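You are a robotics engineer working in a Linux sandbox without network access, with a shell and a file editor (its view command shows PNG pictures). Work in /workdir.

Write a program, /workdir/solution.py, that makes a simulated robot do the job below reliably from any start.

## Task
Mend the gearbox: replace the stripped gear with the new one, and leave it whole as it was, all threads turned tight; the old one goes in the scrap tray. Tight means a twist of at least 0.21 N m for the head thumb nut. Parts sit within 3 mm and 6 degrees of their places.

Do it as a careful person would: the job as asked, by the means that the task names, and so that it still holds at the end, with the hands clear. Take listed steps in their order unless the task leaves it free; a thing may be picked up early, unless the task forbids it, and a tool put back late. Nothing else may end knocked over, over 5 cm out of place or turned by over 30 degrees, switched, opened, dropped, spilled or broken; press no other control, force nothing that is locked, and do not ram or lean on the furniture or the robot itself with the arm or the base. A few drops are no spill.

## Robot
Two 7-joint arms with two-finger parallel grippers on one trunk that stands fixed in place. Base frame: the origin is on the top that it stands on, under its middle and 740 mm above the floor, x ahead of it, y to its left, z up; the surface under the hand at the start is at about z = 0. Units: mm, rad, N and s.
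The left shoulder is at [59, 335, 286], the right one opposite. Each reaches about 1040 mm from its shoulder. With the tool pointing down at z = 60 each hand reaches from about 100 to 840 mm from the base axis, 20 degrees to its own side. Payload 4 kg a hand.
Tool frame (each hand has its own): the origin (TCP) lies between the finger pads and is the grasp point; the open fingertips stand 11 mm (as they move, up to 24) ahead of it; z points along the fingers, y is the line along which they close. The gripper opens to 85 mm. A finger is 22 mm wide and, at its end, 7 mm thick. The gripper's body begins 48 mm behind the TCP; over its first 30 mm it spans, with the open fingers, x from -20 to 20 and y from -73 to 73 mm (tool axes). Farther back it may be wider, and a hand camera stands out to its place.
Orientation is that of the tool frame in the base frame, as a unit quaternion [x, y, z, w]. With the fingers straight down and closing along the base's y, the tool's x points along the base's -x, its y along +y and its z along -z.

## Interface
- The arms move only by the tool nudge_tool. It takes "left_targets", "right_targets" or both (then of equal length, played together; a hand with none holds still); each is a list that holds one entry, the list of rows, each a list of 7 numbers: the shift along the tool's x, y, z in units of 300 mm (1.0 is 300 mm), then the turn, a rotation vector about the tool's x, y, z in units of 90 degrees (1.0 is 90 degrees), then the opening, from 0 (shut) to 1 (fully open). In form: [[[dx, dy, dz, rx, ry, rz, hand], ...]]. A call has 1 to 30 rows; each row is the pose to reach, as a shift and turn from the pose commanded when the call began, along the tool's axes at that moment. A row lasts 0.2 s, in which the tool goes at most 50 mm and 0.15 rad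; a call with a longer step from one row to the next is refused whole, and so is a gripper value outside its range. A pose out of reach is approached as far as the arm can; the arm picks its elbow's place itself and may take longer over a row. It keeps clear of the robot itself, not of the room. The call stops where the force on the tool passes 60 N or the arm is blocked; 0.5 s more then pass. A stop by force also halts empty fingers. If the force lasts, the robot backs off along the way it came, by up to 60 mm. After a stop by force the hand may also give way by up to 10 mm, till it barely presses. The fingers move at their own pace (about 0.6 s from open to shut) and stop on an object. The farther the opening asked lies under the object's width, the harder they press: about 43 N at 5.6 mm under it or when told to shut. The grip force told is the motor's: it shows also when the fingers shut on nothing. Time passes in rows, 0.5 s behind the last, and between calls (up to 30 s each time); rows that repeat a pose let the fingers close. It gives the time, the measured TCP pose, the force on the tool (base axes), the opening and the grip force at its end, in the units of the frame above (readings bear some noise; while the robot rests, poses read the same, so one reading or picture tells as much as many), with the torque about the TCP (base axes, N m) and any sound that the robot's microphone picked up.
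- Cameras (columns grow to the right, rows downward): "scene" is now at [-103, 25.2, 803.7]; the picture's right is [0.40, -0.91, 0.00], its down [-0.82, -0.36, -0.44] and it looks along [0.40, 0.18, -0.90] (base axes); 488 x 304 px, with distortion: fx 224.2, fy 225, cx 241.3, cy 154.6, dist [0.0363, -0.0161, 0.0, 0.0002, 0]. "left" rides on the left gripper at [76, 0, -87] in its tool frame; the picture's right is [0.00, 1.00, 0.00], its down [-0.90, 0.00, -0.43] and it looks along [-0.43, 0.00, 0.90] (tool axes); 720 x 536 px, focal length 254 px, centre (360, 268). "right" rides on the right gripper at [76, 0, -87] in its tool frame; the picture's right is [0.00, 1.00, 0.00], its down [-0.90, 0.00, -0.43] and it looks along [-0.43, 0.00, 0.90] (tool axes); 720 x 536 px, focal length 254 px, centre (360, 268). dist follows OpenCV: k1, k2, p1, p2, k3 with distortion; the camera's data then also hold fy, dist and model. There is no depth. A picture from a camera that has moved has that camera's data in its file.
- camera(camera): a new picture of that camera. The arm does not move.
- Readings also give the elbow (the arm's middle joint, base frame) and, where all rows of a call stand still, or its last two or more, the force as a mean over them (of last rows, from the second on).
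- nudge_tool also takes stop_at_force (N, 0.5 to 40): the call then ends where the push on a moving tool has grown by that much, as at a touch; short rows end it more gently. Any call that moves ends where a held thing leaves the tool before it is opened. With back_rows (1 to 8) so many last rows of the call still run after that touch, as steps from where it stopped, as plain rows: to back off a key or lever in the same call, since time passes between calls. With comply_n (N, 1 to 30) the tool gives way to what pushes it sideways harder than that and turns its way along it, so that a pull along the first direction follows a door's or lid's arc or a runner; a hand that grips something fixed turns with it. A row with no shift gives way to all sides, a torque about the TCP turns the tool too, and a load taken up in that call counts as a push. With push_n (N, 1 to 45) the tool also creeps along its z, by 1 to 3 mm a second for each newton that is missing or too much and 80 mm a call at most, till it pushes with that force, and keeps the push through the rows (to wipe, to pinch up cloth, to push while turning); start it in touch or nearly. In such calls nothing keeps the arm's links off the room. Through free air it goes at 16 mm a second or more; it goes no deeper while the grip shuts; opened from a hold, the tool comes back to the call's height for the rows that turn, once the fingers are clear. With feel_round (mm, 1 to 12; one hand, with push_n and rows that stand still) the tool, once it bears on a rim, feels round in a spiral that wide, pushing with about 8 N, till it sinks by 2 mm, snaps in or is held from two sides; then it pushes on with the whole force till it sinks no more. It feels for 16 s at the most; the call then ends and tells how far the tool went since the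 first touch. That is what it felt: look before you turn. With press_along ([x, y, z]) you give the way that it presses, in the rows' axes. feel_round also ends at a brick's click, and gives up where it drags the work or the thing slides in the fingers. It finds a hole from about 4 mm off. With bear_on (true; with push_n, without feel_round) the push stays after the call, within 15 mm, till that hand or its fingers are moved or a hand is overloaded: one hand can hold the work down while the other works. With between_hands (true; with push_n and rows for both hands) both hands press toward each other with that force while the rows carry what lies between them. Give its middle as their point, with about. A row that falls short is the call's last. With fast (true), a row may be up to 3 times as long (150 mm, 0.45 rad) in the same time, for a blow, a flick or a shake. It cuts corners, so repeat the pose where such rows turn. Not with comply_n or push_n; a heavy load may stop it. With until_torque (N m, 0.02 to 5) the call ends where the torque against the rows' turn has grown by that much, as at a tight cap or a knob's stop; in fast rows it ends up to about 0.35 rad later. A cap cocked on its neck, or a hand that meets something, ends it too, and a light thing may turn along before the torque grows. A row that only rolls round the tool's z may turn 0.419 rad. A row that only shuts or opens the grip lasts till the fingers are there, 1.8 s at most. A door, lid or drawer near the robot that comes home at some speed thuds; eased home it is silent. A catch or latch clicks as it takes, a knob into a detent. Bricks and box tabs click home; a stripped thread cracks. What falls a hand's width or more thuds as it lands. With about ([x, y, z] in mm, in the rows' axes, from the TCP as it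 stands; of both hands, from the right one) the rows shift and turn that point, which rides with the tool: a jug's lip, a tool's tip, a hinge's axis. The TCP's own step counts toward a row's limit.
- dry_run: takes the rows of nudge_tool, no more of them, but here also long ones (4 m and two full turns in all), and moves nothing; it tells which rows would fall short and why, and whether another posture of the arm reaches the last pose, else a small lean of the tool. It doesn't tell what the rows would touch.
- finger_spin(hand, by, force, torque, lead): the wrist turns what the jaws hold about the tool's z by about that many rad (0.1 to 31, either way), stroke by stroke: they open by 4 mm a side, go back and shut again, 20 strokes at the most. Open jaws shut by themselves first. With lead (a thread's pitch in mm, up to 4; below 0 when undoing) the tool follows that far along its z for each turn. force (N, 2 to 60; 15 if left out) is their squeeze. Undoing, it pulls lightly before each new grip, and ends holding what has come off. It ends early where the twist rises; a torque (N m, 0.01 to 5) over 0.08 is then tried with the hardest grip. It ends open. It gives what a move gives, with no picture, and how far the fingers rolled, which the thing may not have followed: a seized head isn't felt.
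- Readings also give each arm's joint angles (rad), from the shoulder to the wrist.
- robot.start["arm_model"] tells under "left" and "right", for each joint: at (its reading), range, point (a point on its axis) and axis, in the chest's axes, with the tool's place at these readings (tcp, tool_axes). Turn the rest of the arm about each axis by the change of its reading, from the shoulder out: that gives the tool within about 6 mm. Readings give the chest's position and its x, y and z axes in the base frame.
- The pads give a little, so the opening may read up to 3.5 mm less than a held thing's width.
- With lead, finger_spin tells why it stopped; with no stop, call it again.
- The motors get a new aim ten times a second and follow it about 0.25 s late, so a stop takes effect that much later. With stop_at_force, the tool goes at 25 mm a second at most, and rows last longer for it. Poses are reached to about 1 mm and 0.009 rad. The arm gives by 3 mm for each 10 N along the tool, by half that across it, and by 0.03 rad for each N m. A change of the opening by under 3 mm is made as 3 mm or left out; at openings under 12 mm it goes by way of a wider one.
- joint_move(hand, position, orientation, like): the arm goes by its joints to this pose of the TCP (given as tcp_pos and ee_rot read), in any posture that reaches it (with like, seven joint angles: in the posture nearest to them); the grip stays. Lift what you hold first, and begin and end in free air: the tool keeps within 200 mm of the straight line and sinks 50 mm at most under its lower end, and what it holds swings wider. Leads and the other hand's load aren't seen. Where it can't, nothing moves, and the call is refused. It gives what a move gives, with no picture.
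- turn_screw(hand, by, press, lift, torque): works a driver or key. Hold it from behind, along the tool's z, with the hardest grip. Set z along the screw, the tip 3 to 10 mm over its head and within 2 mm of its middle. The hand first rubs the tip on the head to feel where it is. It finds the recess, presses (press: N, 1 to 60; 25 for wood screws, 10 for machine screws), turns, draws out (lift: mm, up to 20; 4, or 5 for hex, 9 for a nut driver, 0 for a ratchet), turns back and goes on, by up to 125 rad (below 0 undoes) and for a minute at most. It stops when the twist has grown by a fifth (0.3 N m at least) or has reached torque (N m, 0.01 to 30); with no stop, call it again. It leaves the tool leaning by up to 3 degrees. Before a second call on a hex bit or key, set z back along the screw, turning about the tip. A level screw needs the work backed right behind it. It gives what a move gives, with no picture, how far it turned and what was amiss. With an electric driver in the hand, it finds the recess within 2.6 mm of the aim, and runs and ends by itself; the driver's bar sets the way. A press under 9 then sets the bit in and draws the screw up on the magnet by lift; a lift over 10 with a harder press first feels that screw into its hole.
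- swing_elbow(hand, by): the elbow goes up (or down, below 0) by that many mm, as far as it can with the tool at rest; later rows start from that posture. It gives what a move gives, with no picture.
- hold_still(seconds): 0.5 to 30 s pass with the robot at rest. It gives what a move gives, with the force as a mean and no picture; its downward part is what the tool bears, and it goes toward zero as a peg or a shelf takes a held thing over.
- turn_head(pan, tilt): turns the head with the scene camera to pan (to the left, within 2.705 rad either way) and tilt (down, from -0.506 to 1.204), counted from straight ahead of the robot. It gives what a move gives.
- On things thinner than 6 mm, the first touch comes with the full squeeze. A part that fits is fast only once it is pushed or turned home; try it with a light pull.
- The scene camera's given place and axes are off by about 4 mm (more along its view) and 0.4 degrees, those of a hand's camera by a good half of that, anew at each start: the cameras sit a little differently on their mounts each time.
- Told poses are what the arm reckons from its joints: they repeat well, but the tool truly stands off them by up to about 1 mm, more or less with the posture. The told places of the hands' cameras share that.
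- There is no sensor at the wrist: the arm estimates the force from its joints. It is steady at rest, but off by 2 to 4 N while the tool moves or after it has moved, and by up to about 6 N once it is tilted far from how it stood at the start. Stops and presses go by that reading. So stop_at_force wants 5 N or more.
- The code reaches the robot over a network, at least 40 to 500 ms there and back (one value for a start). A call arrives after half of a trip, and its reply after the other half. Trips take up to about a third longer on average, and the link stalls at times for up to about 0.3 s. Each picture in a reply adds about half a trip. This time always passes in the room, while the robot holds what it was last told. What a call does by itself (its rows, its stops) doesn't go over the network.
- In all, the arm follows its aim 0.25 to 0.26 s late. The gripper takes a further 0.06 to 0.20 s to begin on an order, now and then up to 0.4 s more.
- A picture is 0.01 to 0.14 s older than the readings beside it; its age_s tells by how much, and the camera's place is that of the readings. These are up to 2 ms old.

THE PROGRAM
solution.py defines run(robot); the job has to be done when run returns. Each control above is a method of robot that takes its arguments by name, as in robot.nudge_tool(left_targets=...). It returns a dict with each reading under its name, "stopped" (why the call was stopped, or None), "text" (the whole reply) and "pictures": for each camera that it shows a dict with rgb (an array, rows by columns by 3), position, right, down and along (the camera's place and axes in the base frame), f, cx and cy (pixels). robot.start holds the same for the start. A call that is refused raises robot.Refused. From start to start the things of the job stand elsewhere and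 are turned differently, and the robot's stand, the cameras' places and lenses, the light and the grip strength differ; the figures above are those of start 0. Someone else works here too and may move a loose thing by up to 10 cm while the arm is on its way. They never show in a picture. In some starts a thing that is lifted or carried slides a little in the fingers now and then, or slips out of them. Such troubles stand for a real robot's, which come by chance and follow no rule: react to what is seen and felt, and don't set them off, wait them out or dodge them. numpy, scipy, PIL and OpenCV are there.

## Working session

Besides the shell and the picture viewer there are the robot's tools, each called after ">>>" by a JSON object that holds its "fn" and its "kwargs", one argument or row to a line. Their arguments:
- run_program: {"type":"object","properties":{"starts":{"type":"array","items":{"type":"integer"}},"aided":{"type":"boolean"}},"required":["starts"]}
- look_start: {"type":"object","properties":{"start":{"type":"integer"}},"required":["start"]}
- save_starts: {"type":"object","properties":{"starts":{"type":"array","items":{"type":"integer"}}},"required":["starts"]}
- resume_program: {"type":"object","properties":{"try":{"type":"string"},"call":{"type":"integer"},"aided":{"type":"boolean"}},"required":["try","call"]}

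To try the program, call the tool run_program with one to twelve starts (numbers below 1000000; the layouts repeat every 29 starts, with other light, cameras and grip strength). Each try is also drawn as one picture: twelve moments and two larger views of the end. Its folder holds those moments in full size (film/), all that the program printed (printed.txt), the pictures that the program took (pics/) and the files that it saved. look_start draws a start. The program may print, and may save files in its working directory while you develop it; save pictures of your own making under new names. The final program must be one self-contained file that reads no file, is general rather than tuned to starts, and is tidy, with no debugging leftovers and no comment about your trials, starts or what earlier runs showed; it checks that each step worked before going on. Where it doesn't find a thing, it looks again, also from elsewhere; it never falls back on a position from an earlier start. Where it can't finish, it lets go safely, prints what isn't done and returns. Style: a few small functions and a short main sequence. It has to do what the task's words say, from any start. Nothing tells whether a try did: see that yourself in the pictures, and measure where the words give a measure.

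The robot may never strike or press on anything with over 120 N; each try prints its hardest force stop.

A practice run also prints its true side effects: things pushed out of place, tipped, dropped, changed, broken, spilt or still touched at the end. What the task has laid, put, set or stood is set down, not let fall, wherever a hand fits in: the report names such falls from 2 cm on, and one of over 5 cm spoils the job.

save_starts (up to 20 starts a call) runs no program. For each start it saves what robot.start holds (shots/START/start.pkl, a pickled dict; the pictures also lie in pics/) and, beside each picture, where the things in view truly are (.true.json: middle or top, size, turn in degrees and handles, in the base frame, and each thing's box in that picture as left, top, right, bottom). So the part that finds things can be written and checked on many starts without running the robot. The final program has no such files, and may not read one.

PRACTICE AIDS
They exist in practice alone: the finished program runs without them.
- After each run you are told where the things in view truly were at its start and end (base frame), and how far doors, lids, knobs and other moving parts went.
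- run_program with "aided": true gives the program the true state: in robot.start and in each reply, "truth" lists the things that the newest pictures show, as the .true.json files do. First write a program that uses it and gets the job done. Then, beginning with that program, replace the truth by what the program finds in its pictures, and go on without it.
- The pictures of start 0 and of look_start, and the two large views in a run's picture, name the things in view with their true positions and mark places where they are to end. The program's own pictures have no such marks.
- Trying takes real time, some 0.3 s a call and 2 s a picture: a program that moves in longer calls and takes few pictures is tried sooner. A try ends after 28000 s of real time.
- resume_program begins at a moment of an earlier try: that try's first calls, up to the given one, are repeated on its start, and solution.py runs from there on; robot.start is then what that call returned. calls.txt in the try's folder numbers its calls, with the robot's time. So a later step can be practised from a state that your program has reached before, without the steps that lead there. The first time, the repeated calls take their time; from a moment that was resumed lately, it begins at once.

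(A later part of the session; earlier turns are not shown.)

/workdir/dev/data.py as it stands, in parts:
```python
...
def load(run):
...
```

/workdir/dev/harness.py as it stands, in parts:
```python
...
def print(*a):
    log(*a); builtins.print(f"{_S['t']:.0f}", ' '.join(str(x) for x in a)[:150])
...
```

>>> {"fn": "run_program", "kwargs": {
  "starts": [29,30,37,39,43,44,45,49,50,53,55,57],
  "aided": true
}}

```text
start 29: the program ran to its end; ended at 724 s after 347 calls; force stops 0; side effects: none; picture: runs/021_start29/film.png
truly, at the start (base frame, mm): new gear middle [142.0, -9.0, 12.0], turned 178.0 degrees; bearing block middle [315.0, -90.0, 62.0], turned -90.0 degrees; swash plate middle [310.0, -90.0, 91.0], turned -90.0 degrees; rotor head middle [315.0, -90.0, 115.0], turned -90.0 degrees; head thumb nut middle [315.0, -90.0, 136.0], turned -90.0 degrees; stripped gear middle [315.0, -90.0, 44.0], turned -90.0 degrees; scrap tray top [265.0, 282.0, 4.0], turned 164.0 degrees; leaflet middle [548.0, -24.0, 133.0], turned -90.0 degrees; blue tool box lid middle [623.0, -445.0, 270.0], turned to -0.0 degrees (shut 0.0, open 100.0); tail rotor middle [620.0, 125.0, 541.0], turned to -0.0 degrees (shut 0.0, open 360.0); scrap tray middle [265.0, 282.0, 13.0], turned 164.0 degrees; blue tool box middle [631.0, -448.0, 115.0], turned 65.0 degrees; folded orange t-shirt middle [320.0, -473.0, 31.0], turned -89.0 degrees; folded orange t-shirt middle [328.0, -468.0, 10.0], turned -91.0 degrees
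truly, at the end (base frame, mm): new gear middle [315.0, -90.0, 44.0], turned -157.0 degrees; bearing block middle [315.0, -90.0, 62.0], turned -90.0 degrees; swash plate middle [310.0, -90.0, 91.0], turned -91.0 degrees; rotor head middle [315.0, -90.0, 115.0], turned -90.0 degrees; head thumb nut middle [309.0, -200.0, 7.0], turned 94.0 degrees; stripped gear middle [262.0, 287.0, 16.0], turned -110.0 degrees; scrap tray top [265.0, 282.0, 4.0], turned 164.0 degrees; scrap tray middle [265.0, 282.0, 13.0], turned 164.0 degrees; blue tool box lid middle [623.0, -445.0, 270.0], turned to -0.0 degrees (shut 0.0, open 100.0); folded orange t-shirt middle [320.0, -473.0, 31.0], turned -89.0 degrees; leaflet middle [548.0, -24.0, 133.0], turned -90.0 degrees; folded orange t-shirt middle [328.0, -468.0, 10.0], turned -91.0 degrees; blue tool box middle [631.0, -448.0, 115.0], turned 65.0 degrees
truly, parts that move: blue tool box lid turns from 0 (shut) to 100 (open) degrees: -0 at the start, -0 to -0 on the way, -0 at the end; tail rotor turns from 0 (shut) to 360 (open) degrees: -0 at the start, -0 to -0 on the way, -0 at the end
295 Setback: the rotor head slipped out of the fingers
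455 Setback: a pose was out of reach
460 Setback: a pose was out of reach
465 Setback: a pose was out of reach
471 Setback: a pose was out of reach
516 Setback: a pose was out of reach
698 Setback: no pose of the hand is clear and in reach
708 Setback: no pose of the hand is clear and in reach
711 Setback: no pose of the hand is clear and in reach
714 Setback: no pose of the hand is clear and in reach
718 Setback: no pose of the hand is clear and in reach
721 Setback: no pose of the hand is clear and in reach
721 Not done: screw_on

start 30: the program ran to its end; ended at 836 s after 270 calls; force stops 0; side effects: none; picture: runs/021_start30/film.png
truly, at the start (base frame, mm): new gear middle [116.0, 78.0, 12.0], turned -72.0 degrees; bearing block middle [265.0, -140.0, 62.0], turned -90.0 degrees; swash plate middle [260.0, -140.0, 91.0], turned -90.0 degrees; rotor head middle [265.0, -140.0, 115.0], turned -90.0 degrees; head thumb nut middle [265.0, -140.0, 136.0], turned -90.0 degrees; stripped gear middle [265.0, -140.0, 44.0], turned -90.0 degrees; scrap tray top [221.0, 270.0, 4.0], turned -95.0 degrees; tail rotor middle [570.0, 75.0, 541.0], turned to -0.0 degrees (shut 0.0, open 360.0); leaflet middle [503.0, -84.0, 133.0], turned -82.0 degrees; scrap tray middle [221.0, 270.0, 13.0], turned -95.0 degrees; blue tool box lid middle [573.0, -495.0, 270.0], turned to -0.0 degrees (shut 0.0, open 100.0)
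truly, at the end (base frame, mm): new gear middle [265.0, -140.0, 44.0], turned -12.0 degrees; bearing block middle [265.0, -140.0, 62.0], turned -91.0 degrees; swash plate middle [260.0, -139.0, 91.0], turned -90.0 degrees; rotor head middle [265.0, -140.0, 115.0], turned -90.0 degrees; head thumb nut middle [265.0, -140.0, 136.0], turned 64.0 degrees; stripped gear middle [220.0, 270.0, 16.0], turned -120.0 degrees; scrap tray top [221.0, 270.0, 4.0], turned -95.0 degrees; blue tool box lid middle [573.0, -495.0, 270.0], turned to -0.0 degrees (shut 0.0, open 100.0); scrap tray middle [221.0, 270.0, 13.0], turned -95.0 degrees; folded orange t-shirt middle [270.0, -523.0, 31.0], turned -89.0 degrees; blue tool box middle [581.0, -498.0, 115.0], turned 65.0 degrees; folded orange t-shirt middle [279.0, -518.0, 10.0], turned -91.0 degrees; leaflet middle [503.0, -84.0, 133.0], turned -82.0 degrees
truly, parts that move: tail rotor turns from 0 (shut) to 360 (open) degrees: -0 at the start, -0 to -0 on the way, -0 at the end; blue tool box lid turns from 0 (shut) to 100 (open) degrees: -0 at the start, -0 to -0 on the way, -0 at the end
428 Setback: a pose was out of reach
828 The gearbox is mended.

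start 37: the program ran to its end; ended at 807 s after 240 calls; force stops 0; side effects: none; picture: runs/021_start37/film.png
truly, at the start (base frame, mm): new gear middle [234.0, 67.0, 12.0], turned 27.0 degrees; bearing block middle [265.0, -140.0, 62.0], turned -90.0 degrees; swash plate middle [260.0, -140.0, 91.0], turned -90.0 degrees; rotor head middle [265.0, -140.0, 115.0], turned -90.0 degrees; head thumb nut middle [265.0, -140.0, 136.0], turned -90.0 degrees; stripped gear middle [265.0, -140.0, 44.0], turned -90.0 degrees; scrap tray top [257.0, 293.0, 4.0], turned -110.0 degrees; leaflet middle [544.0, -92.0, 133.0], turned -96.0 degrees; scrap tray middle [257.0, 293.0, 13.0], turned -110.0 degrees; blue tool box lid middle [573.0, -495.0, 270.0], turned to -0.0 degrees (shut 0.0, open 100.0)
truly, at the end (base frame, mm): new gear middle [265.0, -140.0, 44.0], turned 40.0 degrees; bearing block middle [265.0, -140.0, 62.0], turned -91.0 degrees; swash plate middle [260.0, -140.0, 91.0], turned -91.0 degrees; rotor head middle [265.0, -140.0, 115.0], turned -90.0 degrees; head thumb nut middle [265.0, -140.0, 136.0], turned 38.0 degrees; stripped gear middle [256.0, 292.0, 16.0], turned -104.0 degrees; scrap tray top [257.0, 293.0, 4.0], turned -110.0 degrees; blue tool box lid middle [573.0, -495.0, 270.0], turned to -0.0 degrees (shut 0.0, open 100.0); scrap tray middle [257.0, 293.0, 13.0], turned -110.0 degrees; folded orange t-shirt middle [270.0, -523.0, 31.0], turned -89.0 degrees; blue tool box middle [581.0, -498.0, 115.0], turned 65.0 degrees; folded orange t-shirt middle [278.0, -518.0, 10.0], turned -91.0 degrees
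truly, parts that move: blue tool box lid turns from 0 (shut) to 100 (open) degrees: -0 at the start, -0 to -0 on the way, -0 at the end
412 Setback: a pose was out of reach
794 The gearbox is mended.

start 39: the program ran to its end; ended at 516 s after 168 calls; force stops 0; side effects: none; picture: runs/021_start39/film.png
truly, at the start (base frame, mm): new gear middle [245.0, 86.0, 12.0], turned 96.0 degrees; bearing block middle [315.0, -90.0, 62.0], turned -90.0 degrees; swash plate middle [310.0, -90.0, 91.0], turned -90.0 degrees; rotor head middle [315.0, -90.0, 115.0], turned -90.0 degrees; head thumb nut middle [315.0, -90.0, 136.0], turned -90.0 degrees; stripped gear middle [315.0, -90.0, 44.0], turned -90.0 degrees; scrap tray top [299.0, 307.0, 4.0], turned 41.0 degrees; tail rotor middle [620.0, 124.0, 541.0], turned to -0.0 degrees (shut 0.0, open 360.0); leaflet middle [530.0, -13.0, 133.0], turned -84.0 degrees; scrap tray middle [299.0, 307.0, 13.0], turned 41.0 degrees; blue tool box lid middle [623.0, -445.0, 270.0], turned to -0.0 degrees (shut 0.0, open 100.0)
truly, at the end (base frame, mm): new gear middle [245.0, 86.0, 12.0], turned 96.0 degrees; bearing block middle [133.0, -108.0, 6.0], turned -90.0 degrees; shaft collar middle [133.0, -216.0, 7.0], turned -90.0 degrees; swash plate middle [331.0, -276.0, 9.0], turned -90.0 degrees; rotor head middle [205.0, -205.0, 15.0], turned -90.0 degrees; head thumb nut middle [265.0, -241.0, 7.0], turned 89.0 degrees; stripped gear middle [37.0, -192.0, 12.0], turned -90.0 degrees; scrap tray top [299.0, 307.0, 4.0], turned 41.0 degrees; blue tool box lid middle [623.0, -445.0, 270.0], turned to -0.0 degrees (shut 0.0, open 100.0); scrap tray middle [299.0, 307.0, 13.0], turned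 41.0 degrees; tail rotor middle [620.0, 124.0, 541.0], turned to -0.0 degrees (shut 0.0, open 360.0); folded orange t-shirt middle [320.0, -473.0, 31.0], turned -89.0 degrees; leaflet middle [530.0, -13.0, 133.0], turned -84.0 degrees; folded orange t-shirt middle [328.0, -468.0, 10.0], turned -91.0 degrees; blue tool box middle [631.0, -448.0, 115.0], turned 65.0 degrees
truly, parts that move: tail rotor turns from 0 (shut) to 360 (open) degrees: -0 at the start, -0 to -0 on the way, -0 at the end; blue tool box lid turns from 0 (shut) to 100 (open) degrees: -0 at the start, -0 to -0 on the way, -0 at the end
420 Setback: no pose of the hand is clear and in reach
457 Setback: a pose was out of reach
470 Setback: a pose was out of reach
483 Setback: a pose was out of reach
496 Setback: a pose was out of reach
510 Setback: a pose was out of reach
510 Not done: scrap

start 43: the program ran to its end; ended at 526 s after 166 calls; force stops 0; side effects: none; picture: runs/021_start43/film.png
truly, at the start (base frame, mm): new gear middle [161.0, -18.0, 12.0], turned 36.0 degrees; bearing block middle [315.0, -90.0, 62.0], turned -90.0 degrees; swash plate middle [310.0, -90.0, 91.0], turned -90.0 degrees; rotor head middle [315.0, -90.0, 115.0], turned -90.0 degrees; head thumb nut middle [315.0, -90.0, 136.0], turned -90.0 degrees; stripped gear middle [315.0, -90.0, 44.0], turned -90.0 degrees; scrap tray top [205.0, 278.0, 4.0], turned -85.0 degrees; leaflet middle [548.0, -28.0, 133.0], turned -99.0 degrees; blue tool box lid middle [623.0, -445.0, 270.0], turned to -0.0 degrees (shut 0.0, open 100.0); scrap tray middle [205.0, 278.0, 13.0], turned -85.0 degrees
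truly, at the end (base frame, mm): new gear middle [161.0, -18.0, 12.0], turned 36.0 degrees; bearing block middle [133.0, -169.0, 6.0], turned -90.0 degrees; shaft collar middle [265.0, -312.0, 7.0], turned -90.0 degrees; swash plate middle [333.0, -276.0, 9.0], turned -91.0 degrees; rotor head middle [205.0, -204.0, 15.0], turned -90.0 degrees; head thumb nut middle [266.0, -239.0, 7.0], turned 89.0 degrees; stripped gear middle [38.0, -192.0, 12.0], turned -91.0 degrees; scrap tray top [205.0, 278.0, 4.0], turned -85.0 degrees; blue tool box lid middle [623.0, -445.0, 270.0], turned to -0.0 degrees (shut 0.0, open 100.0); scrap tray middle [205.0, 278.0, 13.0], turned -85.0 degrees; folded orange t-shirt middle [320.0, -473.0, 31.0], turned -89.0 degrees; leaflet middle [548.0, -28.0, 133.0], turned -99.0 degrees; folded orange t-shirt middle [328.0, -468.0, 10.0], turned -91.0 degrees; blue tool box middle [631.0, -448.0, 115.0], turned 65.0 degrees
truly, parts that move: blue tool box lid turns from 0 (shut) to 100 (open) degrees: -0 at the start, -0 to -0 on the way, -0 at the end
418 Setback: no pose of the hand is clear and in reach
457 Setback: a pose was out of reach
478 Setback: a pose was out of reach
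495 Setback: a pose was out of reach
508 Setback: a pose was out of reach
520 Setback: a pose was out of reach
520 Not done: scrap

start 44: the program ran to its end; ended at 781 s after 232 calls; force stops 0; side effects: none; picture: runs/021_start44/film.png
truly, at the start (base frame, mm): new gear middle [141.0, 48.0, 12.0], turned 8.0 degrees; bearing block middle [265.0, -140.0, 62.0], turned -90.0 degrees; swash plate middle [260.0, -140.0, 91.0], turned -90.0 degrees; rotor head middle [265.0, -140.0, 115.0], turned -90.0 degrees; head thumb nut middle [265.0, -140.0, 136.0], turned -90.0 degrees; stripped gear middle [265.0, -140.0, 44.0], turned -90.0 degrees; scrap tray top [341.0, 256.0, 4.0], turned -108.0 degrees; blue tool box lid middle [573.0, -495.0, 270.0], turned to -0.0 degrees (shut 0.0, open 100.0); blue tool box middle [581.0, -498.0, 115.0], turned 65.0 degrees; leaflet middle [480.0, -64.0, 133.0], turned -99.0 degrees; scrap tray middle [341.0, 256.0, 13.0], turned -108.0 degrees; folded orange t-shirt middle [270.0, -523.0, 31.0], turned -89.0 degrees; folded orange t-shirt middle [279.0, -518.0, 10.0], turned -91.0 degrees
truly, at the end (base frame, mm): new gear middle [265.0, -139.0, 44.0], turned 54.0 degrees; bearing block middle [265.0, -139.0, 62.0], turned -91.0 degrees; swash plate middle [260.0, -140.0, 91.0], turned -90.0 degrees; rotor head middle [265.0, -140.0, 115.0], turned -90.0 degrees; head thumb nut middle [265.0, -140.0, 136.0], turned 56.0 degrees; stripped gear middle [343.0, 260.0, 16.0], turned -90.0 degrees; scrap tray top [341.0, 256.0, 4.0], turned -108.0 degrees; blue tool box lid middle [573.0, -495.0, 270.0], turned to -0.0 degrees (shut 0.0, open 100.0); scrap tray middle [341.0, 256.0, 13.0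], turned -108.0 degrees; leaflet middle [480.0, -64.0, 133.0], turned -99.0 degrees; folded orange t-shirt middle [270.0, -523.0, 31.0], turned -89.0 degrees; blue tool box middle [581.0, -498.0, 115.0], turned 65.0 degrees; folded orange t-shirt middle [279.0, -518.0, 10.0], turned -91.0 degrees
truly, parts that move: blue tool box lid turns from 0 (shut) to 100 (open) degrees: -0 at the start, -0 to -0 on the way, -0 at the end
773 The gearbox is mended.

start 45: the program ran to its end; ended at 597 s after 224 calls; force stops 0; side effects: none; picture: runs/021_start45/film.png
truly, at the start (base frame, mm): new gear middle [116.0, 214.0, 12.0], turned -145.0 degrees; bearing block middle [265.0, -140.0, 62.0], turned -90.0 degrees; swash plate middle [260.0, -140.0, 91.0], turned -90.0 degrees; rotor head middle [265.0, -140.0, 115.0], turned -90.0 degrees; head thumb nut middle [265.0, -140.0, 136.0], turned -90.0 degrees; stripped gear middle [265.0, -140.0, 44.0], turned -90.0 degrees; scrap tray top [167.0, 49.0, 4.0], turned -165.0 degrees; blue tool box lid middle [573.0, -495.0, 270.0], turned to -0.0 degrees (shut 0.0, open 100.0); leaflet middle [519.0, -25.0, 133.0], turned -97.0 degrees; blue tool box middle [581.0, -498.0, 115.0], turned 65.0 degrees
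truly, at the end (base frame, mm): new gear middle [266.0, -140.0, 44.0], turned -55.0 degrees; bearing block middle [266.0, -140.0, 62.0], turned -90.0 degrees; shaft collar middle [266.0, -140.0, 75.0], turned -85.0 degrees; swash plate middle [138.0, -218.0, 9.0], turned -90.0 degrees; rotor head middle [299.0, -302.0, 15.0], turned -90.0 degrees; head thumb nut middle [214.0, -290.0, 7.0], turned 91.0 degrees; stripped gear middle [168.0, 53.0, 16.0], turned -119.0 degrees; scrap tray top [166.0, 49.0, 4.0], turned -165.0 degrees; blue tool box lid middle [573.0, -495.0, 270.0], turned to -0.0 degrees (shut 0.0, open 100.0); scrap tray middle [166.0, 49.0, 13.0], turned -165.0 degrees; leaflet middle [519.0, -25.0, 133.0], turned -97.0 degrees; folded orange t-shirt middle [270.0, -523.0, 31.0], turned -89.0 degrees; blue tool box middle [581.0, -498.0, 115.0], turned 65.0 degrees; folded orange t-shirt middle [279.0, -518.0, 10.0], turned -91.0 degrees
truly, parts that move: blue tool box lid turns from 0 (shut) to 100 (open) degrees: -0 at the start, -0 to -0 on the way, -0 at the end
352 Setback: something is under the shaft collar
576 Setback: no pose of the hand is clear and in reach
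584 Setback: no pose of the hand is clear and in reach
587 Setback: no pose of the hand is clear and in reach
590 Setback: no pose of the hand is clear and in reach
592 Setback: no pose of the hand is clear and in reach
595 Setback: no pose of the hand is clear and in reach
595 Not done: fit

start 49: the program ran to its end; ended at 795 s after 230 calls; force stops 0; side effects: none; picture: runs/021_start49/film.png
truly, at the start (base frame, mm): new gear middle [249.0, 116.0, 12.0], turned -177.0 degrees; bearing block middle [315.0, -140.0, 62.0], turned -90.0 degrees; swash plate middle [310.0, -140.0, 91.0], turned -90.0 degrees; rotor head middle [315.0, -140.0, 115.0], turned -90.0 degrees; head thumb nut middle [315.0, -140.0, 136.0], turned -90.0 degrees; stripped gear middle [315.0, -140.0, 44.0], turned -90.0 degrees; scrap tray top [409.0, 270.0, 4.0], turned -105.0 degrees; leaflet middle [548.0, -50.0, 133.0], turned -80.0 degrees; blue tool box lid middle [623.0, -495.0, 270.0], turned to -0.0 degrees (shut 0.0, open 100.0); scrap tray middle [409.0, 270.0, 13.0], turned -105.0 degrees
truly, at the end (base frame, mm): new gear middle [315.0, -140.0, 44.0], turned -159.0 degrees; bearing block middle [315.0, -140.0, 62.0], turned -90.0 degrees; swash plate middle [309.0, -140.0, 91.0], turned -90.0 degrees; rotor head middle [316.0, -140.0, 115.0], turned -90.0 degrees; head thumb nut middle [315.0, -140.0, 136.0], turned 53.0 degrees; stripped gear middle [407.0, 271.0, 16.0], turned -90.0 degrees; scrap tray top [409.0, 270.0, 4.0], turned -105.0 degrees; blue tool box lid middle [623.0, -495.0, 270.0], turned to -0.0 degrees (shut 0.0, open 100.0); scrap tray middle [409.0, 270.0, 13.0], turned -105.0 degrees; folded orange t-shirt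 middle [320.0, -523.0, 31.0], turned -89.0 degrees; folded orange t-shirt middle [329.0, -518.0, 10.0], turned -91.0 degrees; leaflet middle [548.0, -50.0, 133.0], turned -80.0 degrees; blue tool box middle [631.0, -498.0, 115.0], turned 65.0 degrees
truly, parts that move: blue tool box lid turns from 0 (shut) to 100 (open) degrees: -0 at the start, -0 to -0 on the way, -0 at the end
787 The gearbox is mended.

start 50: the program ran to its end; ended at 815 s after 232 calls; force stops 0; side effects: none; picture: runs/021_start50/film.png
truly, at the start (base frame, mm): new gear middle [231.0, 13.0, 12.0], turned 25.0 degrees; bearing block middle [265.0, -140.0, 62.0], turned -90.0 degrees; swash plate middle [260.0, -140.0, 91.0], turned -90.0 degrees; rotor head middle [265.0, -140.0, 115.0], turned -90.0 degrees; head thumb nut middle [265.0, -140.0, 136.0], turned -90.0 degrees; stripped gear middle [265.0, -140.0, 44.0], turned -90.0 degrees; scrap tray top [201.0, 181.0, 4.0], turned -172.0 degrees; blue tool box lid middle [573.0, -495.0, 270.0], turned to -0.0 degrees (shut 0.0, open 100.0); leaflet middle [549.0, -15.0, 133.0], turned -95.0 degrees; blue tool box middle [581.0, -498.0, 115.0], turned 65.0 degrees; folded orange t-shirt middle [270.0, -523.0, 31.0], turned -89.0 degrees; folded orange t-shirt middle [279.0, -518.0, 10.0], turned -91.0 degrees
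truly, at the end (base frame, mm): new gear middle [265.0, -140.0, 44.0], turned 24.0 degrees; bearing block middle [265.0, -140.0, 62.0], turned -90.0 degrees; swash plate middle [260.0, -140.0, 91.0], turned -90.0 degrees; rotor head middle [265.0, -140.0, 115.0], turned -90.0 degrees; head thumb nut middle [265.0, -140.0, 136.0], turned 44.0 degrees; stripped gear middle [204.0, 181.0, 16.0], turned -135.0 degrees; scrap tray top [201.0, 181.0, 4.0], turned -172.0 degrees; blue tool box lid middle [573.0, -495.0, 270.0], turned to -0.0 degrees (shut 0.0, open 100.0); scrap tray middle [201.0, 181.0, 13.0], turned -172.0 degrees; tail rotor middle [570.0, 75.0, 541.0], turned to -0.0 degrees (shut 0.0, open 360.0); folded orange t-shirt middle [270.0, -523.0, 31.0], turned -89.0 degrees; leaflet middle [549.0, -15.0, 133.0], turned -95.0 degrees; blue tool box middle [581.0, -498.0, 115.0], turned 65.0 degrees; folded orange t-shirt middle [279.0, -518.0, 10.0], turned -91.0 degrees
truly, parts that move: blue tool box lid turns from 0 (shut) to 100 (open) degrees: -0 at the start, -0 to -0 on the way, -0 at the end; tail rotor turns from 0 (shut) to 360 (open) degrees: -0 at the start, -0 to -0 on the way, -0 at the end
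807 The gearbox is mended.

start 53: the program ran to its end; ended at 479 s after 142 calls; force stops 0; side effects: none; picture: runs/021_start53/film.png
truly, at the start (base frame, mm): new gear middle [396.0, 221.0, 12.0], turned -137.0 degrees; bearing block middle [315.0, -90.0, 62.0], turned -90.0 degrees; swash plate middle [310.0, -90.0, 91.0], turned -90.0 degrees; rotor head middle [315.0, -90.0, 115.0], turned -90.0 degrees; head thumb nut middle [315.0, -90.0, 136.0], turned -90.0 degrees; stripped gear middle [315.0, -90.0, 44.0], turned -90.0 degrees; scrap tray top [219.0, 294.0, 4.0], turned -102.0 degrees; leaflet middle [585.0, 52.0, 133.0], turned -92.0 degrees; scrap tray middle [219.0, 294.0, 13.0], turned -102.0 degrees
truly, at the end (base frame, mm): new gear middle [396.0, 221.0, 12.0], turned -137.0 degrees; bearing block middle [133.0, -168.0, 6.0], turned -90.0 degrees; shaft collar middle [265.0, -312.0, 7.0], turned -90.0 degrees; swash plate middle [332.0, -276.0, 9.0], turned -90.0 degrees; rotor head middle [205.0, -205.0, 15.0], turned -90.0 degrees; head thumb nut middle [266.0, -240.0, 7.0], turned 91.0 degrees; stripped gear middle [434.0, -240.0, 12.0], turned -90.0 degrees; scrap tray top [219.0, 294.0, 4.0], turned -102.0 degrees; blue tool box lid middle [623.0, -445.0, 270.0], turned to -0.0 degrees (shut 0.0, open 100.0); blue tool box middle [631.0, -448.0, 115.0], turned 65.0 degrees; folded orange t-shirt middle [320.0, -473.0, 31.0], turned -89.0 degrees; leaflet middle [585.0, 52.0, 133.0], turned -92.0 degrees; folded orange t-shirt middle [328.0, -468.0, 10.0], turned -91.0 degrees
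truly, parts that move: blue tool box lid turns from 0 (shut) to 100 (open) degrees: -0 at the start, -0 to -0 on the way, -0 at the end
444 Setback: no pose of the hand is clear and in reach
468 Setback: a pose was out of reach
470 Setback: a pose was out of reach
473 Setback: a pose was out of reach
475 Setback: a pose was out of reach
477 Setback: a pose was out of reach
477 Not done: scrap
 *(x.name for x in a if isinstance(x, Thing))); r = f(self, *a, **k)
                                                                                             ~^^^^^^^^^^^^^^^
  File "solution.py", line 878, in let_go
    self.hand.move(at_height(self.hand.pose, max(300, self.hand.pose[2, 3])))
    ~~~~~~~~~~~~~~^^^^^^^^^^^^^^^^^^^^^^^^^^^^^^^^^^^^^^^^^^^^^^^^^^^^^^^^^^^
  File "solution.py", line 527, in move
    return self.follow(steps(self.pose, goal, length), **options)
           ~~~~~~~~~~~^^^^^^^^^^^^^^^^^^^^^^^^^^^^^^^^^^^^^^^^^^^
  File "solution.py", line 522, in follow
    raise Setback(reply['stopped'] or 'a pose was out of reach')
<run_path>.Setback: a pose was out of reach

start 55: the program ran to its end; ended at 795 s after 232 calls; force stops 0; side effects: none; picture: runs/021_start55/film.png
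truly, at the start (base frame, mm): new gear middle [212.0, 100.0, 12.0], turned -27.0 degrees; bearing block middle [265.0, -140.0, 62.0], turned -90.0 degrees; swash plate middle [260.0, -140.0, 91.0], turned -90.0 degrees; rotor head middle [265.0, -140.0, 115.0], turned -90.0 degrees; head thumb nut middle [265.0, -140.0, 136.0], turned -90.0 degrees; stripped gear middle [265.0, -140.0, 44.0], turned -90.0 degrees; scrap tray top [251.0, 309.0, 4.0], turned -86.0 degrees; leaflet middle [498.0, -43.0, 133.0], turned -90.0 degrees; scrap tray middle [251.0, 309.0, 13.0], turned -86.0 degrees; blue tool box lid middle [573.0, -495.0, 270.0], turned to -0.0 degrees (shut 0.0, open 100.0)
truly, at the end (base frame, mm): new gear middle [265.0, -140.0, 44.0], turned 6.0 degrees; bearing block middle [265.0, -141.0, 62.0], turned -90.0 degrees; swash plate middle [260.0, -140.0, 91.0], turned -91.0 degrees; rotor head middle [265.0, -140.0, 115.0], turned -90.0 degrees; head thumb nut middle [265.0, -140.0, 136.0], turned 60.0 degrees; stripped gear middle [252.0, 311.0, 16.0], turned -105.0 degrees; scrap tray top [251.0, 309.0, 4.0], turned -86.0 degrees; blue tool box lid middle [573.0, -495.0, 270.0], turned to -0.0 degrees (shut 0.0, open 100.0); scrap tray middle [251.0, 309.0, 13.0], turned -86.0 degrees; leaflet middle [498.0, -43.0, 133.0], turned -90.0 degrees; folded orange t-shirt middle [270.0, -523.0, 31.0], turned -89.0 degrees; blue tool box middle [581.0, -498.0, 115.0], turned 65.0 degrees; folded orange t-shirt middle [278.0, -518.0, 10.0], turned -91.0 degrees
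truly, parts that move: blue tool box lid turns from 0 (shut) to 100 (open) degrees: -0 at the start, -0 to -0 on the way, -0 at the end
787 The gearbox is mended.

start 57: the program ran to its end; ended at 522 s after 168 calls; force stops 0; side effects: none; picture: runs/021_start57/film.png
truly, at the start (base frame, mm): new gear middle [293.0, 164.0, 12.0], turned 117.0 degrees; bearing block middle [315.0, -90.0, 62.0], turned -90.0 degrees; swash plate middle [310.0, -90.0, 91.0], turned -90.0 degrees; rotor head middle [315.0, -90.0, 115.0], turned -90.0 degrees; head thumb nut middle [315.0, -90.0, 136.0], turned -90.0 degrees; stripped gear middle [315.0, -90.0, 44.0], turned -90.0 degrees; scrap tray top [347.0, 352.0, 4.0], turned -86.0 degrees; leaflet middle [516.0, 8.0, 133.0], turned -82.0 degrees; tail rotor middle [620.0, 125.0, 541.0], turned to -0.0 degrees (shut 0.0, open 360.0); blue tool box lid middle [623.0, -445.0, 270.0], turned to -0.0 degrees (shut 0.0, open 100.0); scrap tray middle [347.0, 352.0, 13.0], turned -86.0 degrees; blue tool box middle [631.0, -448.0, 115.0], turned 65.0 degrees
truly, at the end (base frame, mm): new gear middle [293.0, 164.0, 12.0], turned 117.0 degrees; bearing block middle [132.0, -108.0, 6.0], turned -90.0 degrees; shaft collar middle [132.0, -216.0, 7.0], turned -90.0 degrees; swash plate middle [331.0, -276.0, 9.0], turned -90.0 degrees; rotor head middle [204.0, -204.0, 15.0], turned -90.0 degrees; head thumb nut middle [264.0, -241.0, 7.0], turned 88.0 degrees; stripped gear middle [36.0, -192.0, 12.0], turned -90.0 degrees; scrap tray top [347.0, 352.0, 4.0], turned -86.0 degrees; blue tool box lid middle [623.0, -445.0, 270.0], turned to -0.0 degrees (shut 0.0, open 100.0); scrap tray middle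 [347.0, 352.0, 13.0], turned -86.0 degrees; leaflet middle [516.0, 8.0, 133.0], turned -82.0 degrees; tail rotor middle [620.0, 125.0, 541.0], turned to -0.0 degrees (shut 0.0, open 360.0); folded orange t-shirt middle [320.0, -473.0, 31.0], turned -89.0 degrees; folded orange t-shirt middle [328.0, -468.0, 10.0], turned -91.0 degrees; blue tool box middle [631.0, -448.0, 115.0], turned 65.0 degrees
truly, parts that move: tail rotor turns from 0 (shut) to 360 (open) degrees: -0 at the start, -0 to -0 on the way, -0 at the end; blue tool box lid turns from 0 (shut) to 100 (open) degrees: -0 at the start, -0 to -0 on the way, -0 at the end
423 Setback: no pose of the hand is clear and in reach
462 Setback: a pose was out of reach
476 Setback: a pose was out of reach
489 Setback: a pose was out of reach
503 Setback: a pose was out of reach
516 Setback: a pose was out of reach
516 Not done: scrap
```

```bash
cd /workdir && awk '$1>395 && $1<475' runs/021_start39/verbose.txt | cut -c1-260 | head -70
```

```text
 396.1       . l [ 133.1 -101.4   27.2] h90 p30 w30.1 F [-3.4, 1.6, 3.8] q [ 1.6  0.7  0.4  2.4 -2.5  0.6  2.6] ['stopped in row 12 (left hand): the force on the tool changed by as much as was asked; the commanded pose now l']
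 396.1    lower -> 0.3
 397.3       . l [ 133.1 -101.5   27.1] h90 p30 w46.4 F [-3.6, 1.4, 2.4] q [ 1.6  0.7  0.4  2.4 -2.5  0.6  2.6] 
 399.2       . l [ 134.  -101.9   63.9] h90 p30 w46.4 F [-1.9, 1.1, 0.5] q [ 1.6  0.6  0.4  2.4 -2.3  0.4  2.6] 
 399.2     settle [-0.6  0.3 -0.3 -0.1 -0.1  0.1] err [ 0.1  0.2 -0.3 -0.1 -0.   0.1]
 399.2     track #16 1.00 [ 132.7 -107.4    0. ] y-89.8 t0
 399.2    see bearing block True [ 132.7 -107.4    0. ] y-89.8 t0 true [133.0, -108.0, 6.0] -90.0 tilt 0 ERR [-0.3  0.6 -0. ] 0.2
 399.2 SCRAP stripped gear
 399.2 TAKE stripped gear
 401.3       . l [ 134.  -101.8   63.7] h90 p30 w43.2 F [-1.9, 1.2, 0.4] q [ 1.6  0.6  0.4  2.4 -2.3  0.4  2.6] 
 407.0       . l [314.2 -83.5 117.1] h90 p30 w43.2 F [-0.7, 0.7, 1.4] q [ 0.   0.9 -1.2  2.1 -1.8 -0.5  2.7] 
 408.2       . l [314.3 -82.9  97.3] h90 p30 w43.2 F [-2.4, 2.1, -0.3] q [ 0.1  0.9 -1.1  2.1 -1.7 -0.4  2.6] 
 408.2     settle [-0.5  0.5 -0.1  0.  -0.1  0. ] err [-1.   0.8 -0.  -0.1 -0.1 -0. ]
 408.2     track #17 0.75 [314.8 -89.3  29.5] y-89.9 t0
 408.2    see stripped gear True [314.8 -89.3  29.5] y-89.9 t0 true [315.0, -90.0, 44.0] -90.0 tilt 0 ERR [-0.2  0.7 -3. ] -0.0
 409.4       . l [315.5 -83.8  97.3] h90 p30 w43.2 F [-2.6, 1.6, -0.2] q [ 0.1  0.9 -1.1  2.1 -1.7 -0.4  2.6] 
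 411.7       . l [314.7 -83.8  67.4] h90 p30 w43.2 F [-1.7, 1.2, 2.1] q [ 0.1  0.9 -1.   2.1 -1.5 -0.4  2.4] 
 412.8       . l [315.  -83.7  67.5] h90 p30 w28.0 F [-1.6, 1.2, 2.2] q [ 0.1  0.9 -1.   2.1 -1.5 -0.4  2.4] 
 417.9       . l [314.7 -83.3 154.4] h90 p30 w28.0 F [-2.1, 1.5, 1.1] q [-0.   0.9 -1.3  2.  -2.  -0.6  2.8] 
 420.1       . l [315.  -83.9 186.2] h90 p30 w28.0 F [-2.1, 1.2, -0.8] q [-0.1  0.9 -1.4  2.  -2.  -0.7  2.9] 
 420.1 Setback: no pose of the hand is clear and in reach
 420.1 LET_GO
 420.1 LAY_ASIDE stripped gear
 420.1 TAKE stripped gear
 429.3       . l [ 167.8 -137.6   75.6] h90 p30 w28.0 F [-2.3, 1.3, -0.2] q [ 0.5  0.9 -1.1  2.2 -1.2 -0.6  1.7] 
 431.8       . l [  36.9 -185.7   74.9] h90 p30 w28.0 F [-0.7, 1.6, 0.6] q [ 0.9  1.  -1.1  2.1 -1.3 -0.8  1.5] 
 431.8 LOWER stripped gear
 435.0       . l [  37.  -185.7   36.2] h90 p30 w28.0 F [-1.7, 0.5, 2.4] q [ 1.   1.1 -1.1  2.1 -1.1 -0.9  1.4] ['stopped in row 12 (left hand): the force on the tool changed by as much as was asked; the commanded pose now l']
 435.0    lower -> 0.7
 436.1       . l [  36.9 -185.7   36.2] h90 p30 w44.0 F [-1.4, 0.7, 2.4] q [ 1.   1.1 -1.1  2.1 -1.1 -0.9  1.4] 
 438.0       . l [  37.3 -185.3   64. ] h90 p30 w44.0 F [-2.0, 3.1, -0.1] q [ 0.9  1.  -1.1  2.1 -1.2 -0.8  1.5] 
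 438.0     settle [-0.7  0.3  0.1 -0.  -0.1  0.1] err [-0.6  0.6 -0.2 -0.1 -0.1 -0. ]
 438.0     track #18 0.92 [  36.6 -191.7    0. ] y-90.0 t0
 438.0    see stripped gear True [  36.6 -191.7    0. ] y-90.0 t0 true [37.0, -192.0, 12.0] -90.0 tilt 0 ERR [-0.4  0.3 -0.5] 0.0
 439.4       . l [  37.3 -185.2   63.9] h90 p30 w60.0 F [-2.0, 3.1, -0.1] q [ 0.9  1.  -1.1  2.1 -1.2 -0.8  1.5] 
 442.1       . l [  37.1 -185.5  300.8] h90 p30 w60.0 F [-1.7, 0.5, 1.4] q [ 0.7  0.6 -1.5  1.8 -2.1 -1.   2.2] 
 450.1       . l [290.4 200.3 330.1] h70 p28 w60.0 F [-1.7, -0.5, 1.0] q [-0.2 -0.  -0.1  1.9 -0.5  1.4  2.1] 
 450.1 SCRAP stripped gear
 450.1 TAKE stripped gear
 451.6       . l [290.4 200.  330. ] h70 p28 w44.0 F [-1.8, -0.5, 0.9] q [-0.2 -0.  -0.1  1.9 -0.5  1.4  2.1] 
 456.9       . l [243.4 130.9  64.2] h73 p28 w44.0 F [0.0, 1.6, 0.8] q [-0.3  0.7 -0.7  2.5 -0.9  0.1  2.4] ['left hand out of reach, approached as far as the arm can: row 22 (row 22: joint 4 at its end (1 is at the shou']
 456.9 Setback: a pose was out of reach
 456.9 LET_GO
 458.0       . l [243.3 131.   64.2] h73 p28 w60.0 F [0.1, 1.5, 0.8] q [-0.3  0.7 -0.7  2.5 -0.9  0.1  2.4] 
 460.7       . l [243.7 130.4 300.5] h74 p28 w60.0 F [-1.3, 0.5, -0.7] q [-0.3 -0.1 -0.5  2.1 -0.6  1.3  1.9] 
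 463.0       . l [290.1 200.  329.5] h70 p28 w60.0 F [-1.3, 1.8, 0.4] q [ 0.  -0.   0.1  1.9 -0.5  1.4  2.1] 
 463.0 SCRAP stripped gear
 463.0 TAKE stripped gear
 464.3       . l [290.3 200.  329.4] h70 p28 w44.0 F [-1.4, 1.5, 0.5] q [ 0.  -0.   0.1  1.9 -0.5  1.4  2.1] 
 470.0       . l [244.2 129.6  64.8] h74 p28 w44.0 F [-3.2, 1.1, 0.1] q [-0.2  0.6 -0.7  2.5 -1.   0.1  2.6] ['left hand out of reach, approached as far as the arm can: row 22 (row 22: joint 4 at its end (1 is at the shou']
 470.0 Setback: a pose was out of reach
 470.0 LET_GO
 471.1       . l [244.1 129.7  64.7] h74 p28 w60.0 F [-3.1, 1.2, 0.0] q [-0.2  0.6 -0.7  2.5 -1.   0.1  2.6] 
 473.9       . l [243.  129.4 300.1] h74 p28 w60.0 F [-2.3, -1.6, 1.6] q [-0.2 -0.1 -0.4  2.1 -0.6  1.2  1.9] 
```

```bash
cd /workdir && awk '$1>412 && $1<430' runs/021_start30/verbose.txt | cut -c1-300 | head -20; echo; awk '$1>290 && $1<305' runs/021_start29/verbose.txt | cut -c1-260 | head -30; grep -h "reach" runs/021_start*/verbose.txt | grep "\. l" | cut -c1-330 | head -12
```

```text
 414.1       . l [222.2 274.6  76.1] h60 p30 w28.1 F [-1.2, 0.6, -0.4] q [-0.7  0.6 -0.4  2.5 -0.3  0.6  2.6] 
 414.1     settle [-0.5  0.   0.2 -0.1 -0.1 -0.1] err [-1.3  0.   0.  -0.1 -0.1  0. ]
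 414.1     track #18 1.00 [221.2 269.4   0. ] y85.6 t0
 414.1    see scrap tray True [221.2 269.4   0. ] y85.6 t0 true [221.0, 270.0, 13.0] -95.0 tilt 0 ERR [ 0.2 -0.6  0. ] 0.6
 414.1 LOWER stripped gear
 417.3       . l [222.7 274.   40. ] h60 p30 w28.1 F [-0.7, 1.1, 0.0] q [-0.6  0.7 -0.4  2.5 -0.3  0.4  2.6] ['stopped in row 11 (left hand): the force on the tool changed by as much as was asked; the commanded pose now l']
 417.3    lower -> -0.4
 418.3       . l [222.7 274.   39.9] h60 p30 w44.0 F [-0.7, 0.8, -0.4] q [-0.6  0.7 -0.4  2.5 -0.3  0.4  2.6] 
 420.1       . l [222.7 274.1  64.2] h60 p30 w44.0 F [-0.7, 1.7, -0.3] q [-0.7  0.6 -0.4  2.5 -0.3  0.5  2.6] 
 420.1     settle [-0.4 -0.1  0.2 -0.  -0.1 -0. ] err [-0.6 -0.3  0.1 -0.1 -0.1 -0. ]
 420.1     track #19 0.84 [219.9 268.9   4. ] y-119.5 t0
 420.1    see stripped gear True [219.9 268.9   4. ] y-119.5 t0 true [220.0, 270.0, 16.0] -120.0 tilt 0 ERR [-0.1 -1.1 -0.5] -0.0
 420.1     settle [-0. -0. -0. -0.  0.  0.] err [-0.7 -0.3  0.1 -0.1 -0.1 -0. ]
 420.1     track #20 1.00 [221.3 269.5   0. ] y85.6 t0
 420.1    see scrap tray True [221.3 269.5   0. ] y85.6 t0 true [221.0, 270.0, 13.0] -95.0 tilt 0 ERR [ 0.3 -0.5  0. ] 0.6
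 420.1 FIT new gear
 420.1 TAKE new gear
 422.2       . l [222.7 274.   64.2] h60 p30 w44.0 F [-0.7, 1.7, -0.3] q [-0.7  0.6 -0.4  2.5 -0.3  0.5  2.6] 
 427.7       . l [183.4 192.4  64.8] h48 p30 w44.0 F [-1.4, 0.0, 0.2] q [-0.7  1.3 -1.5  2.5  1.1  0.9  0.7] ['left hand out of reach, approached as far as the arm can: row 6 (row 6: joint 4 at its end (1 is at the should']
 427.7 Setback: a pose was out of reach

 292.5       . l [ 206.2 -197.9   73.3] h90 p30 w29.9 F [-1.2, -1.1, 1.2] q [ 1.   0.7 -0.3  2.  -0.5 -0.   0.9] 
 292.5 LOWER rotor head
 294.9       . l [ 206.4 -199.8   51.9] h90 p30 w0.0 F [-2.2, -2.5, 3.8] q [ 0.9  0.7 -0.4  2.  -0.5 -0.1  0.9] ['stopped in row 9 (left hand): the force on the tool changed by as much as was asked; the commanded pose now li']
 294.9 Setback: the rotor head slipped out of the fingers
 294.9 LET_GO
 296.0       . l [ 206.3 -198.3   50.7] h90 p30 w16.1 F [-2.4, -2.3, 0.9] q [ 1.   0.7 -0.3  2.  -0.5 -0.1  0.9] 
 298.6       . l [ 207.5 -199.3  299.7] h90 p30 w16.1 F [-3.1, -2.9, 0.8] q [ 1.2  0.3  0.   1.7 -0.3  0.7  0.6] 
 303.8       . l [289.5 200.2 330.3] h70 p28 w16.1 F [-1.4, -3.2, 0.8] q [ 0.1 -0.   0.1  1.9 -0.4  1.4  2. ] 
 303.8 LAY_ASIDE rotor head
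 303.8 TAKE rotor head
 303.8 SEARCH rotor head
 454.7       . l [287.  131.1  76.6] h90 p30 w27.9 F [-1.4, -1.7, 1.0] q [-0.3  0.6 -0.7  2.5 -1.8  0.1  3.1] ['left hand out of reach, approached as far as the arm can: row 1 (row 1: joint 4, 7 at its end (1 is at the sho']
 459.9       . l [288.4 130.9  65.2] h91 p30 w27.9 F [-1.4, -2.0, 1.8] q [-0.1  0.6 -0.4  2.5 -1.7  0.3  3.1] ['left hand out of reach, approached as far as the arm can: row 4 (row 4: joint 4, 7 at its end (1 is at the sho']
 465.2       . l [290.3 130.1  54.7] h91 p30 w27.9 F [-2.0, -1.3, 0.5] q [ 0.1  0.6 -0.1  2.5 -1.7  0.5  3.1] ['left hand out of reach, approached as far as the arm can: row 4 (row 4: joint 4, 7 at its end (1 is at the sho']
 470.8       . l [291.7 129.4  45. ] h91 p29 w27.9 F [-3.1, -2.4, 1.8] q [ 0.4  0.6  0.2  2.5 -1.7  0.6  3.1] ['left hand out of reach, approached as far as the arm can: row 4 (row 4: joint 4, 7 at its end (1 is at the sho']
 516.4       . l [219.6 178.5  64.3] h64 p30 w43.6 F [-3.4, -2.2, 2.0] q [-0.8  1.3 -1.5  2.5  1.2  0.8  0.4] ['left hand out of reach, approached as far as the arm can: row 7 (row 7: joint 4 at its end (1 is at the should']
 427.7       . l [183.4 192.4  64.8] h48 p30 w44.0 F [-1.4, 0.0, 0.2] q [-0.7  1.3 -1.5  2.5  1.1  0.9  0.7] ['left hand out of reach, approached as far as the arm can: row 6 (row 6: joint 4 at its end (1 is at the should']
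 412.5       . l [247.6 184.9  64.5] h75 p30 w44.1 F [0.2, 1.9, 1.5] q [-0.8  1.3 -1.5  2.5  1.3  0.8  0.2] ['left hand out of reach, approached as far as the arm can: row 7 (row 7: joint 4 at its end (1 is at the should']
 456.9       . l [243.4 130.9  64.2] h73 p28 w44.0 F [0.0, 1.6, 0.8] q [-0.3  0.7 -0.7  2.5 -0.9  0.1  2.4] ['left hand out of reach, approached as far as the arm can: row 22 (row 22: joint 4 at its end (1 is at the shou']
 470.0       . l [244.2 129.6  64.8] h74 p28 w44.0 F [-3.2, 1.1, 0.1] q [-0.2  0.6 -0.7  2.5 -1.   0.1  2.6] ['left hand out of reach, approached as far as the arm can: row 22 (row 22: joint 4 at its end (1 is at the shou']
 483.0       . l [242.9 128.   64.8] h74 p28 w44.0 F [-0.7, 0.0, -0.3] q [-0.3  0.7 -0.7  2.5 -1.   0.1  2.5] ['left hand out of reach, approached as far as the arm can: row 22 (row 22: joint 4 at its end (1 is at the shou']
 496.1       . l [243.  130.6  64.2] h74 p28 w44.0 F [-1.7, 1.3, 1.1] q [-0.3  0.7 -0.7  2.5 -0.9  0.1  2.4] ['left hand out of reach, approached as far as the arm can: row 22 (row 22: joint 4 at its end (1 is at the shou']
 509.8       . l [243.6 130.1  64.9] h74 p28 w44.0 F [-3.9, 1.4, -0.1] q [-0.3  0.7 -0.7  2.5 -0.8  0.1  2.4] ['left hand out of reach, approached as far as the arm can: row 22 (row 22: joint 4 at its end (1 is at the shou']
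```

```bash
cd /workdir && python3 -c "
import pickle,glob
s=pickle.load(open(sorted(glob.glob('shots/*/start.pkl'))[0],'rb'))
for k,v in s['arm_model']['left'].items(): print(k,v)
print([k for k in s])
print(s['chest position'])
"; grep -h "out of reach" runs/021_start53/verbose.txt | cut -c1-250 | head -3; awk '$1>694 && $1<712' runs/021_start29/verbose.txt | cut -c1-200;  awk '$1>568 && $1<585' runs/021_start45/verbose.txt | cut -c1-200; awk '$1>345 && $1<353' runs/021_start45/verbose.txt | cut -c1-200
```

```text
at [-0.17017, 0.24766, -0.69639, 1.55823, 0.1604, 1.39207, 2.60281]
range [[-3.05433, 3.05433], [-2.19911, 2.19911], [-3.05433, 3.05433], [0.03491, 2.53073], [-3.05433, 3.05433], [-2.04204, 2.04204], [-3.05433, 3.05433]]
point [[60.0, 330.0, -128.3], [59.1, 335.3, 0.0], [108.8, 350.3, 204.0], [156.6, 353.6, 409.0], [329.5, 242.7, 373.3], [418.9, 189.0, 354.7], [419.1, 188.7, 187.2]]
axis [[0.0, 0.0, -1.0], [-0.1694, 0.9855, 0.0], [0.2416, 0.0415, 0.9695], [0.4829, 0.8614, -0.1572], [0.8446, -0.5056, -0.1759], [0.5136, 0.858, 0.0], [0.0017, -0.001, -1.0]]
slides [False, False, False, False, False, False, False]
tcp [419.4, 188.5, 45.2]
tool_axes [[-1.0, 0.0005, -0.0017], [0.0005, 1.0, -0.001], [0.0017, -0.001, -1.0]]
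['stopped', 'text', 'clock', 'left_tcp_pos', 'left_ee_rot', 'left_wrist_force', 'left_wrist_torque', 'left_gripper_width', 'left_gripper_force', 'left_joint angles', 'left_elbow', 'right_tcp_pos', 'right_ee_rot', 'right_wrist_force', 'right_wrist_torque', 'right_gripper_width', 'right_gripper_force', 'right_joint angles', 'right_elbow', 'chest position', 'chest axes', 'head pan, tilt', 'pictures', 'arm_model']
[-0.1, 0.1, 285.9]
 468.1       . l [ 433.4 -233.6  221.5] h90 p30 w60.0 F [0.4, 0.4, -1.2] q [ 0.4  1.4 -2.   1.3 -1.5 -1.5  3.1] ['left hand out of reach, approached as far as the arm can: row 7 (row 7: joint 7 at its end (1 is at the should']
 468.1 Setback: a pose was out of reach
 470.4       . l [ 435.4 -232.3  230.6] h91 p30 w76.1 F [-1.9, 0.2, -0.3] q [ 0.4  1.5 -2.1  1.3 -1.5 -1.6  3.1] ['left hand out of reach, approached as far as the arm can: row 1 (row 1: joint 7 at its end (1 is at the should']
 696.9       . l [ 274.6 -212.4   62.2] h91 p6 w46.0 F [-3.0, -1.4, 2.0] q [ 1.4  0.9  0.4  1.4 -0.5  0.9  0.7] 
 698.2       . l [ 265.5 -241.1   61.5] h91 p0 w46.0 F [-2.4, -0.4, 1.0] q [ 1.4  1.   0.4  1.2 -0.4  1.1  0.6] 
 698.2     settle [-0.4  0.8 -0.2 -0.1  0.  -0.1] err [-0.5  0.7 -0.  -0.1  0.   0.1]
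 698.2     track #39 0.74 [ 291.9 -132.7    6. ] y90.6 t0
 698.2    see thumb nut True [ 291.9 -132.7    6. ] y90.6 t0 true [309.0, -200.0, 7.0] 94.0 tilt 0 ERR [-17.1  67.3   5.5] -0.0
 698.2 Setback: no pose of the hand is clear and in reach
 698.2 LET_GO
 699.9       . l [ 265.8 -241.2   61.6] h91 p0 w62.0 F [-2.2, -0.4, 1.0] q [ 1.4  1.   0.4  1.2 -0.4  1.1  0.6] 
 702.5       . l [ 266.3 -240.7  299.7] h91 p0 w62.0 F [-0.7, -0.3, -1.9] q [ 1.4  0.8  0.5  0.7 -0.3  1.7  0.5] 
 707.9       . l [289.8 199.7 330. ] h70 p28 w62.0 F [-2.0, -1.4, 2.3] q [ 0.2 -0.1  0.2  2.  -0.4  1.4  2. ] 
 707.9 SCREW_ON thumb nut
 707.9 FIT thumb nut
 707.9 TAKE thumb nut
 707.9 Setback: no pose of the hand is clear and in reach
 707.9 LET_GO
 709.0       . l [289.9 199.7 329.9] h70 p28 w78.1 F [-2.2, -1.3, 2.1] q [ 0.2 -0.1  0.2  2.  -0.4  1.4  2. ] 
 709.9       . l [289.9 199.7 329.9] h70 p28 w78.1 F [-2.0, -1.4, 2.1] q [ 0.2 -0.1  0.2  2.  -0.4  1.4  2. ] 
 711.2       . l [289.8 199.6 329.9] h70 p28 w78.1 F [-2.1, -1.3, 2.2] q [ 0.2 -0.1  0.2  2.  -0.4  1.4  2. ] 
 711.2 SCREW_ON thumb nut
 711.2 FIT thumb nut
 711.2 TAKE thumb nut
 711.2 Setback: no pose of the hand is clear and in reach
 711.2 LET_GO
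 568.1       . l [ 265.8 -132.6   95.8] h89 p30 w21.8 F [-1.8, -0.5, 1.2] q [ 0.7  0.6 -0.4  2.1 -0.7  0.1  1.4] 
 568.1 SLIDE_ON shaft collar
 568.9       . l [ 265.7 -132.7   95.8] h90 p30 w21.8 F [-1.8, -0.8, 0.7] q [ 0.7  0.6 -0.4  2.1 -0.8  0.1  1.3] 
 568.9 LOWER shaft collar
 570.2       . l [ 265.5 -133.    95.8] h90 p30 w21.8 F [-1.5, -0.6, 1.3] q [ 0.7  0.6 -0.4  2.1 -0.8  0.1  1.3] ['stopped in row 2 (left hand): the force on the tool changed by as much as was asked; 
 570.2    lower -> 0.0
 571.2       . l [ 265.6 -133.    95.7] h90 p30 w37.7 F [-1.2, -0.5, 1.2] q [ 0.7  0.6 -0.4  2.1 -0.8  0.1  1.3] 
 573.5       . l [ 265.6 -132.6  175.1] h90 p30 w37.7 F [-0.4, 1.4, 0.3] q [ 0.8  0.4 -0.2  2.  -0.6  0.4  1.1] 
 573.5     settle [-0.4 -1.1  0.4  0.1 -0.1  0. ] err [-0.4 -1.   0.5  0.1 -0.1 -0.1]
 573.5     track #32 0.55 [ 265.8 -139.6   72.8] y-89.6 t0
 573.5    see shaft collar False [ 265.4 -140.    68. ] y-89.6 t0 true [266.0, -140.0, 75.0] -85.0 tilt 0 ERR [-0.6  0.   0. ] -0.0
 573.5 TAKE shaft collar
 573.5 SEARCH shaft collar
 576.3       . l [ 265.6 -140.5  219.9] h90 p30 w37.7 F [0.6, 2.4, -0.7] q [ 0.9  0.3 -0.1  1.9 -0.5  0.5  1. ] 
 576.3     settle [-0.3 -0.8  0.   0.1 -0.1  0.1] err [-0.2 -1.1 -0.   0.1 -0.1  0.1]
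 576.3     track #33 0.55 [ 266.  -139.2   70. ] y-89.6 t0
 576.3     track #33 0.00 [116.1 -55.8   0. ] y-89.6 t0
 576.3     track #33 0.58 [ 239.3 -113.3   53.8] y31.0 t90
 576.3    see shaft collar True [ 239.3 -113.3   53.8] y31.0 t90 true [266.0, -140.0, 75.0] -85.0 tilt 0 ERR [-23.1  20.7 -21.2] -0.0
 576.3 Setback: no pose of the hand is clear and in reach
 576.3 LET_GO
 578.4       . l [ 265.7 -140.4  220. ] h90 p29 w53.6 F [1.0, 1.8, 0.1] q [ 0.9  0.3 -0.1  1.9 -0.5  0.5  1. ] 
 580.0       . l [ 265.9 -140.4  299.7] h90 p30 w53.6 F [-0.5, 1.1, 0.3] q [ 1.   0.2 -0.   1.8 -0.4  0.7  0.8] 
 584.3       . l [290.  200.3 329.7] h70 p28 w53.6 F [-0.2, -0.4, 0.1] q [ 0.1 -0.   0.1  1.9 -0.5  1.4  2. ] 
 584.3 FIT shaft collar
 584.3 TAKE shaft collar
 584.3 Setback: no pose of the hand is clear and in reach
 584.3 LET_GO
 348.8       . l [ 215.4 -342.8   67. ] h90 p30 w21.8 F [-1.3, 1.1, -0.6] q [ 1.2  0.9 -0.2  1.5 -0.   0.3  0.3] 
 348.8 LOWER shaft collar
 351.8       . l [ 215.3 -343.1   32.8] h90 p30 w21.8 F [-1.0, 0.6, 2.1] q [ 1.2  0.9 -0.2  1.5 -0.   0.2  0.3] ['stopped in row 11 (left hand): the force on the tool changed by as much as was asked; 
 351.8    lower -> 5.2
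 351.8 Setback: something is under the shaft collar
 351.8 LET_GO
 351.8 LAY_ASIDE shaft collar
 351.8 TAKE shaft collar
```

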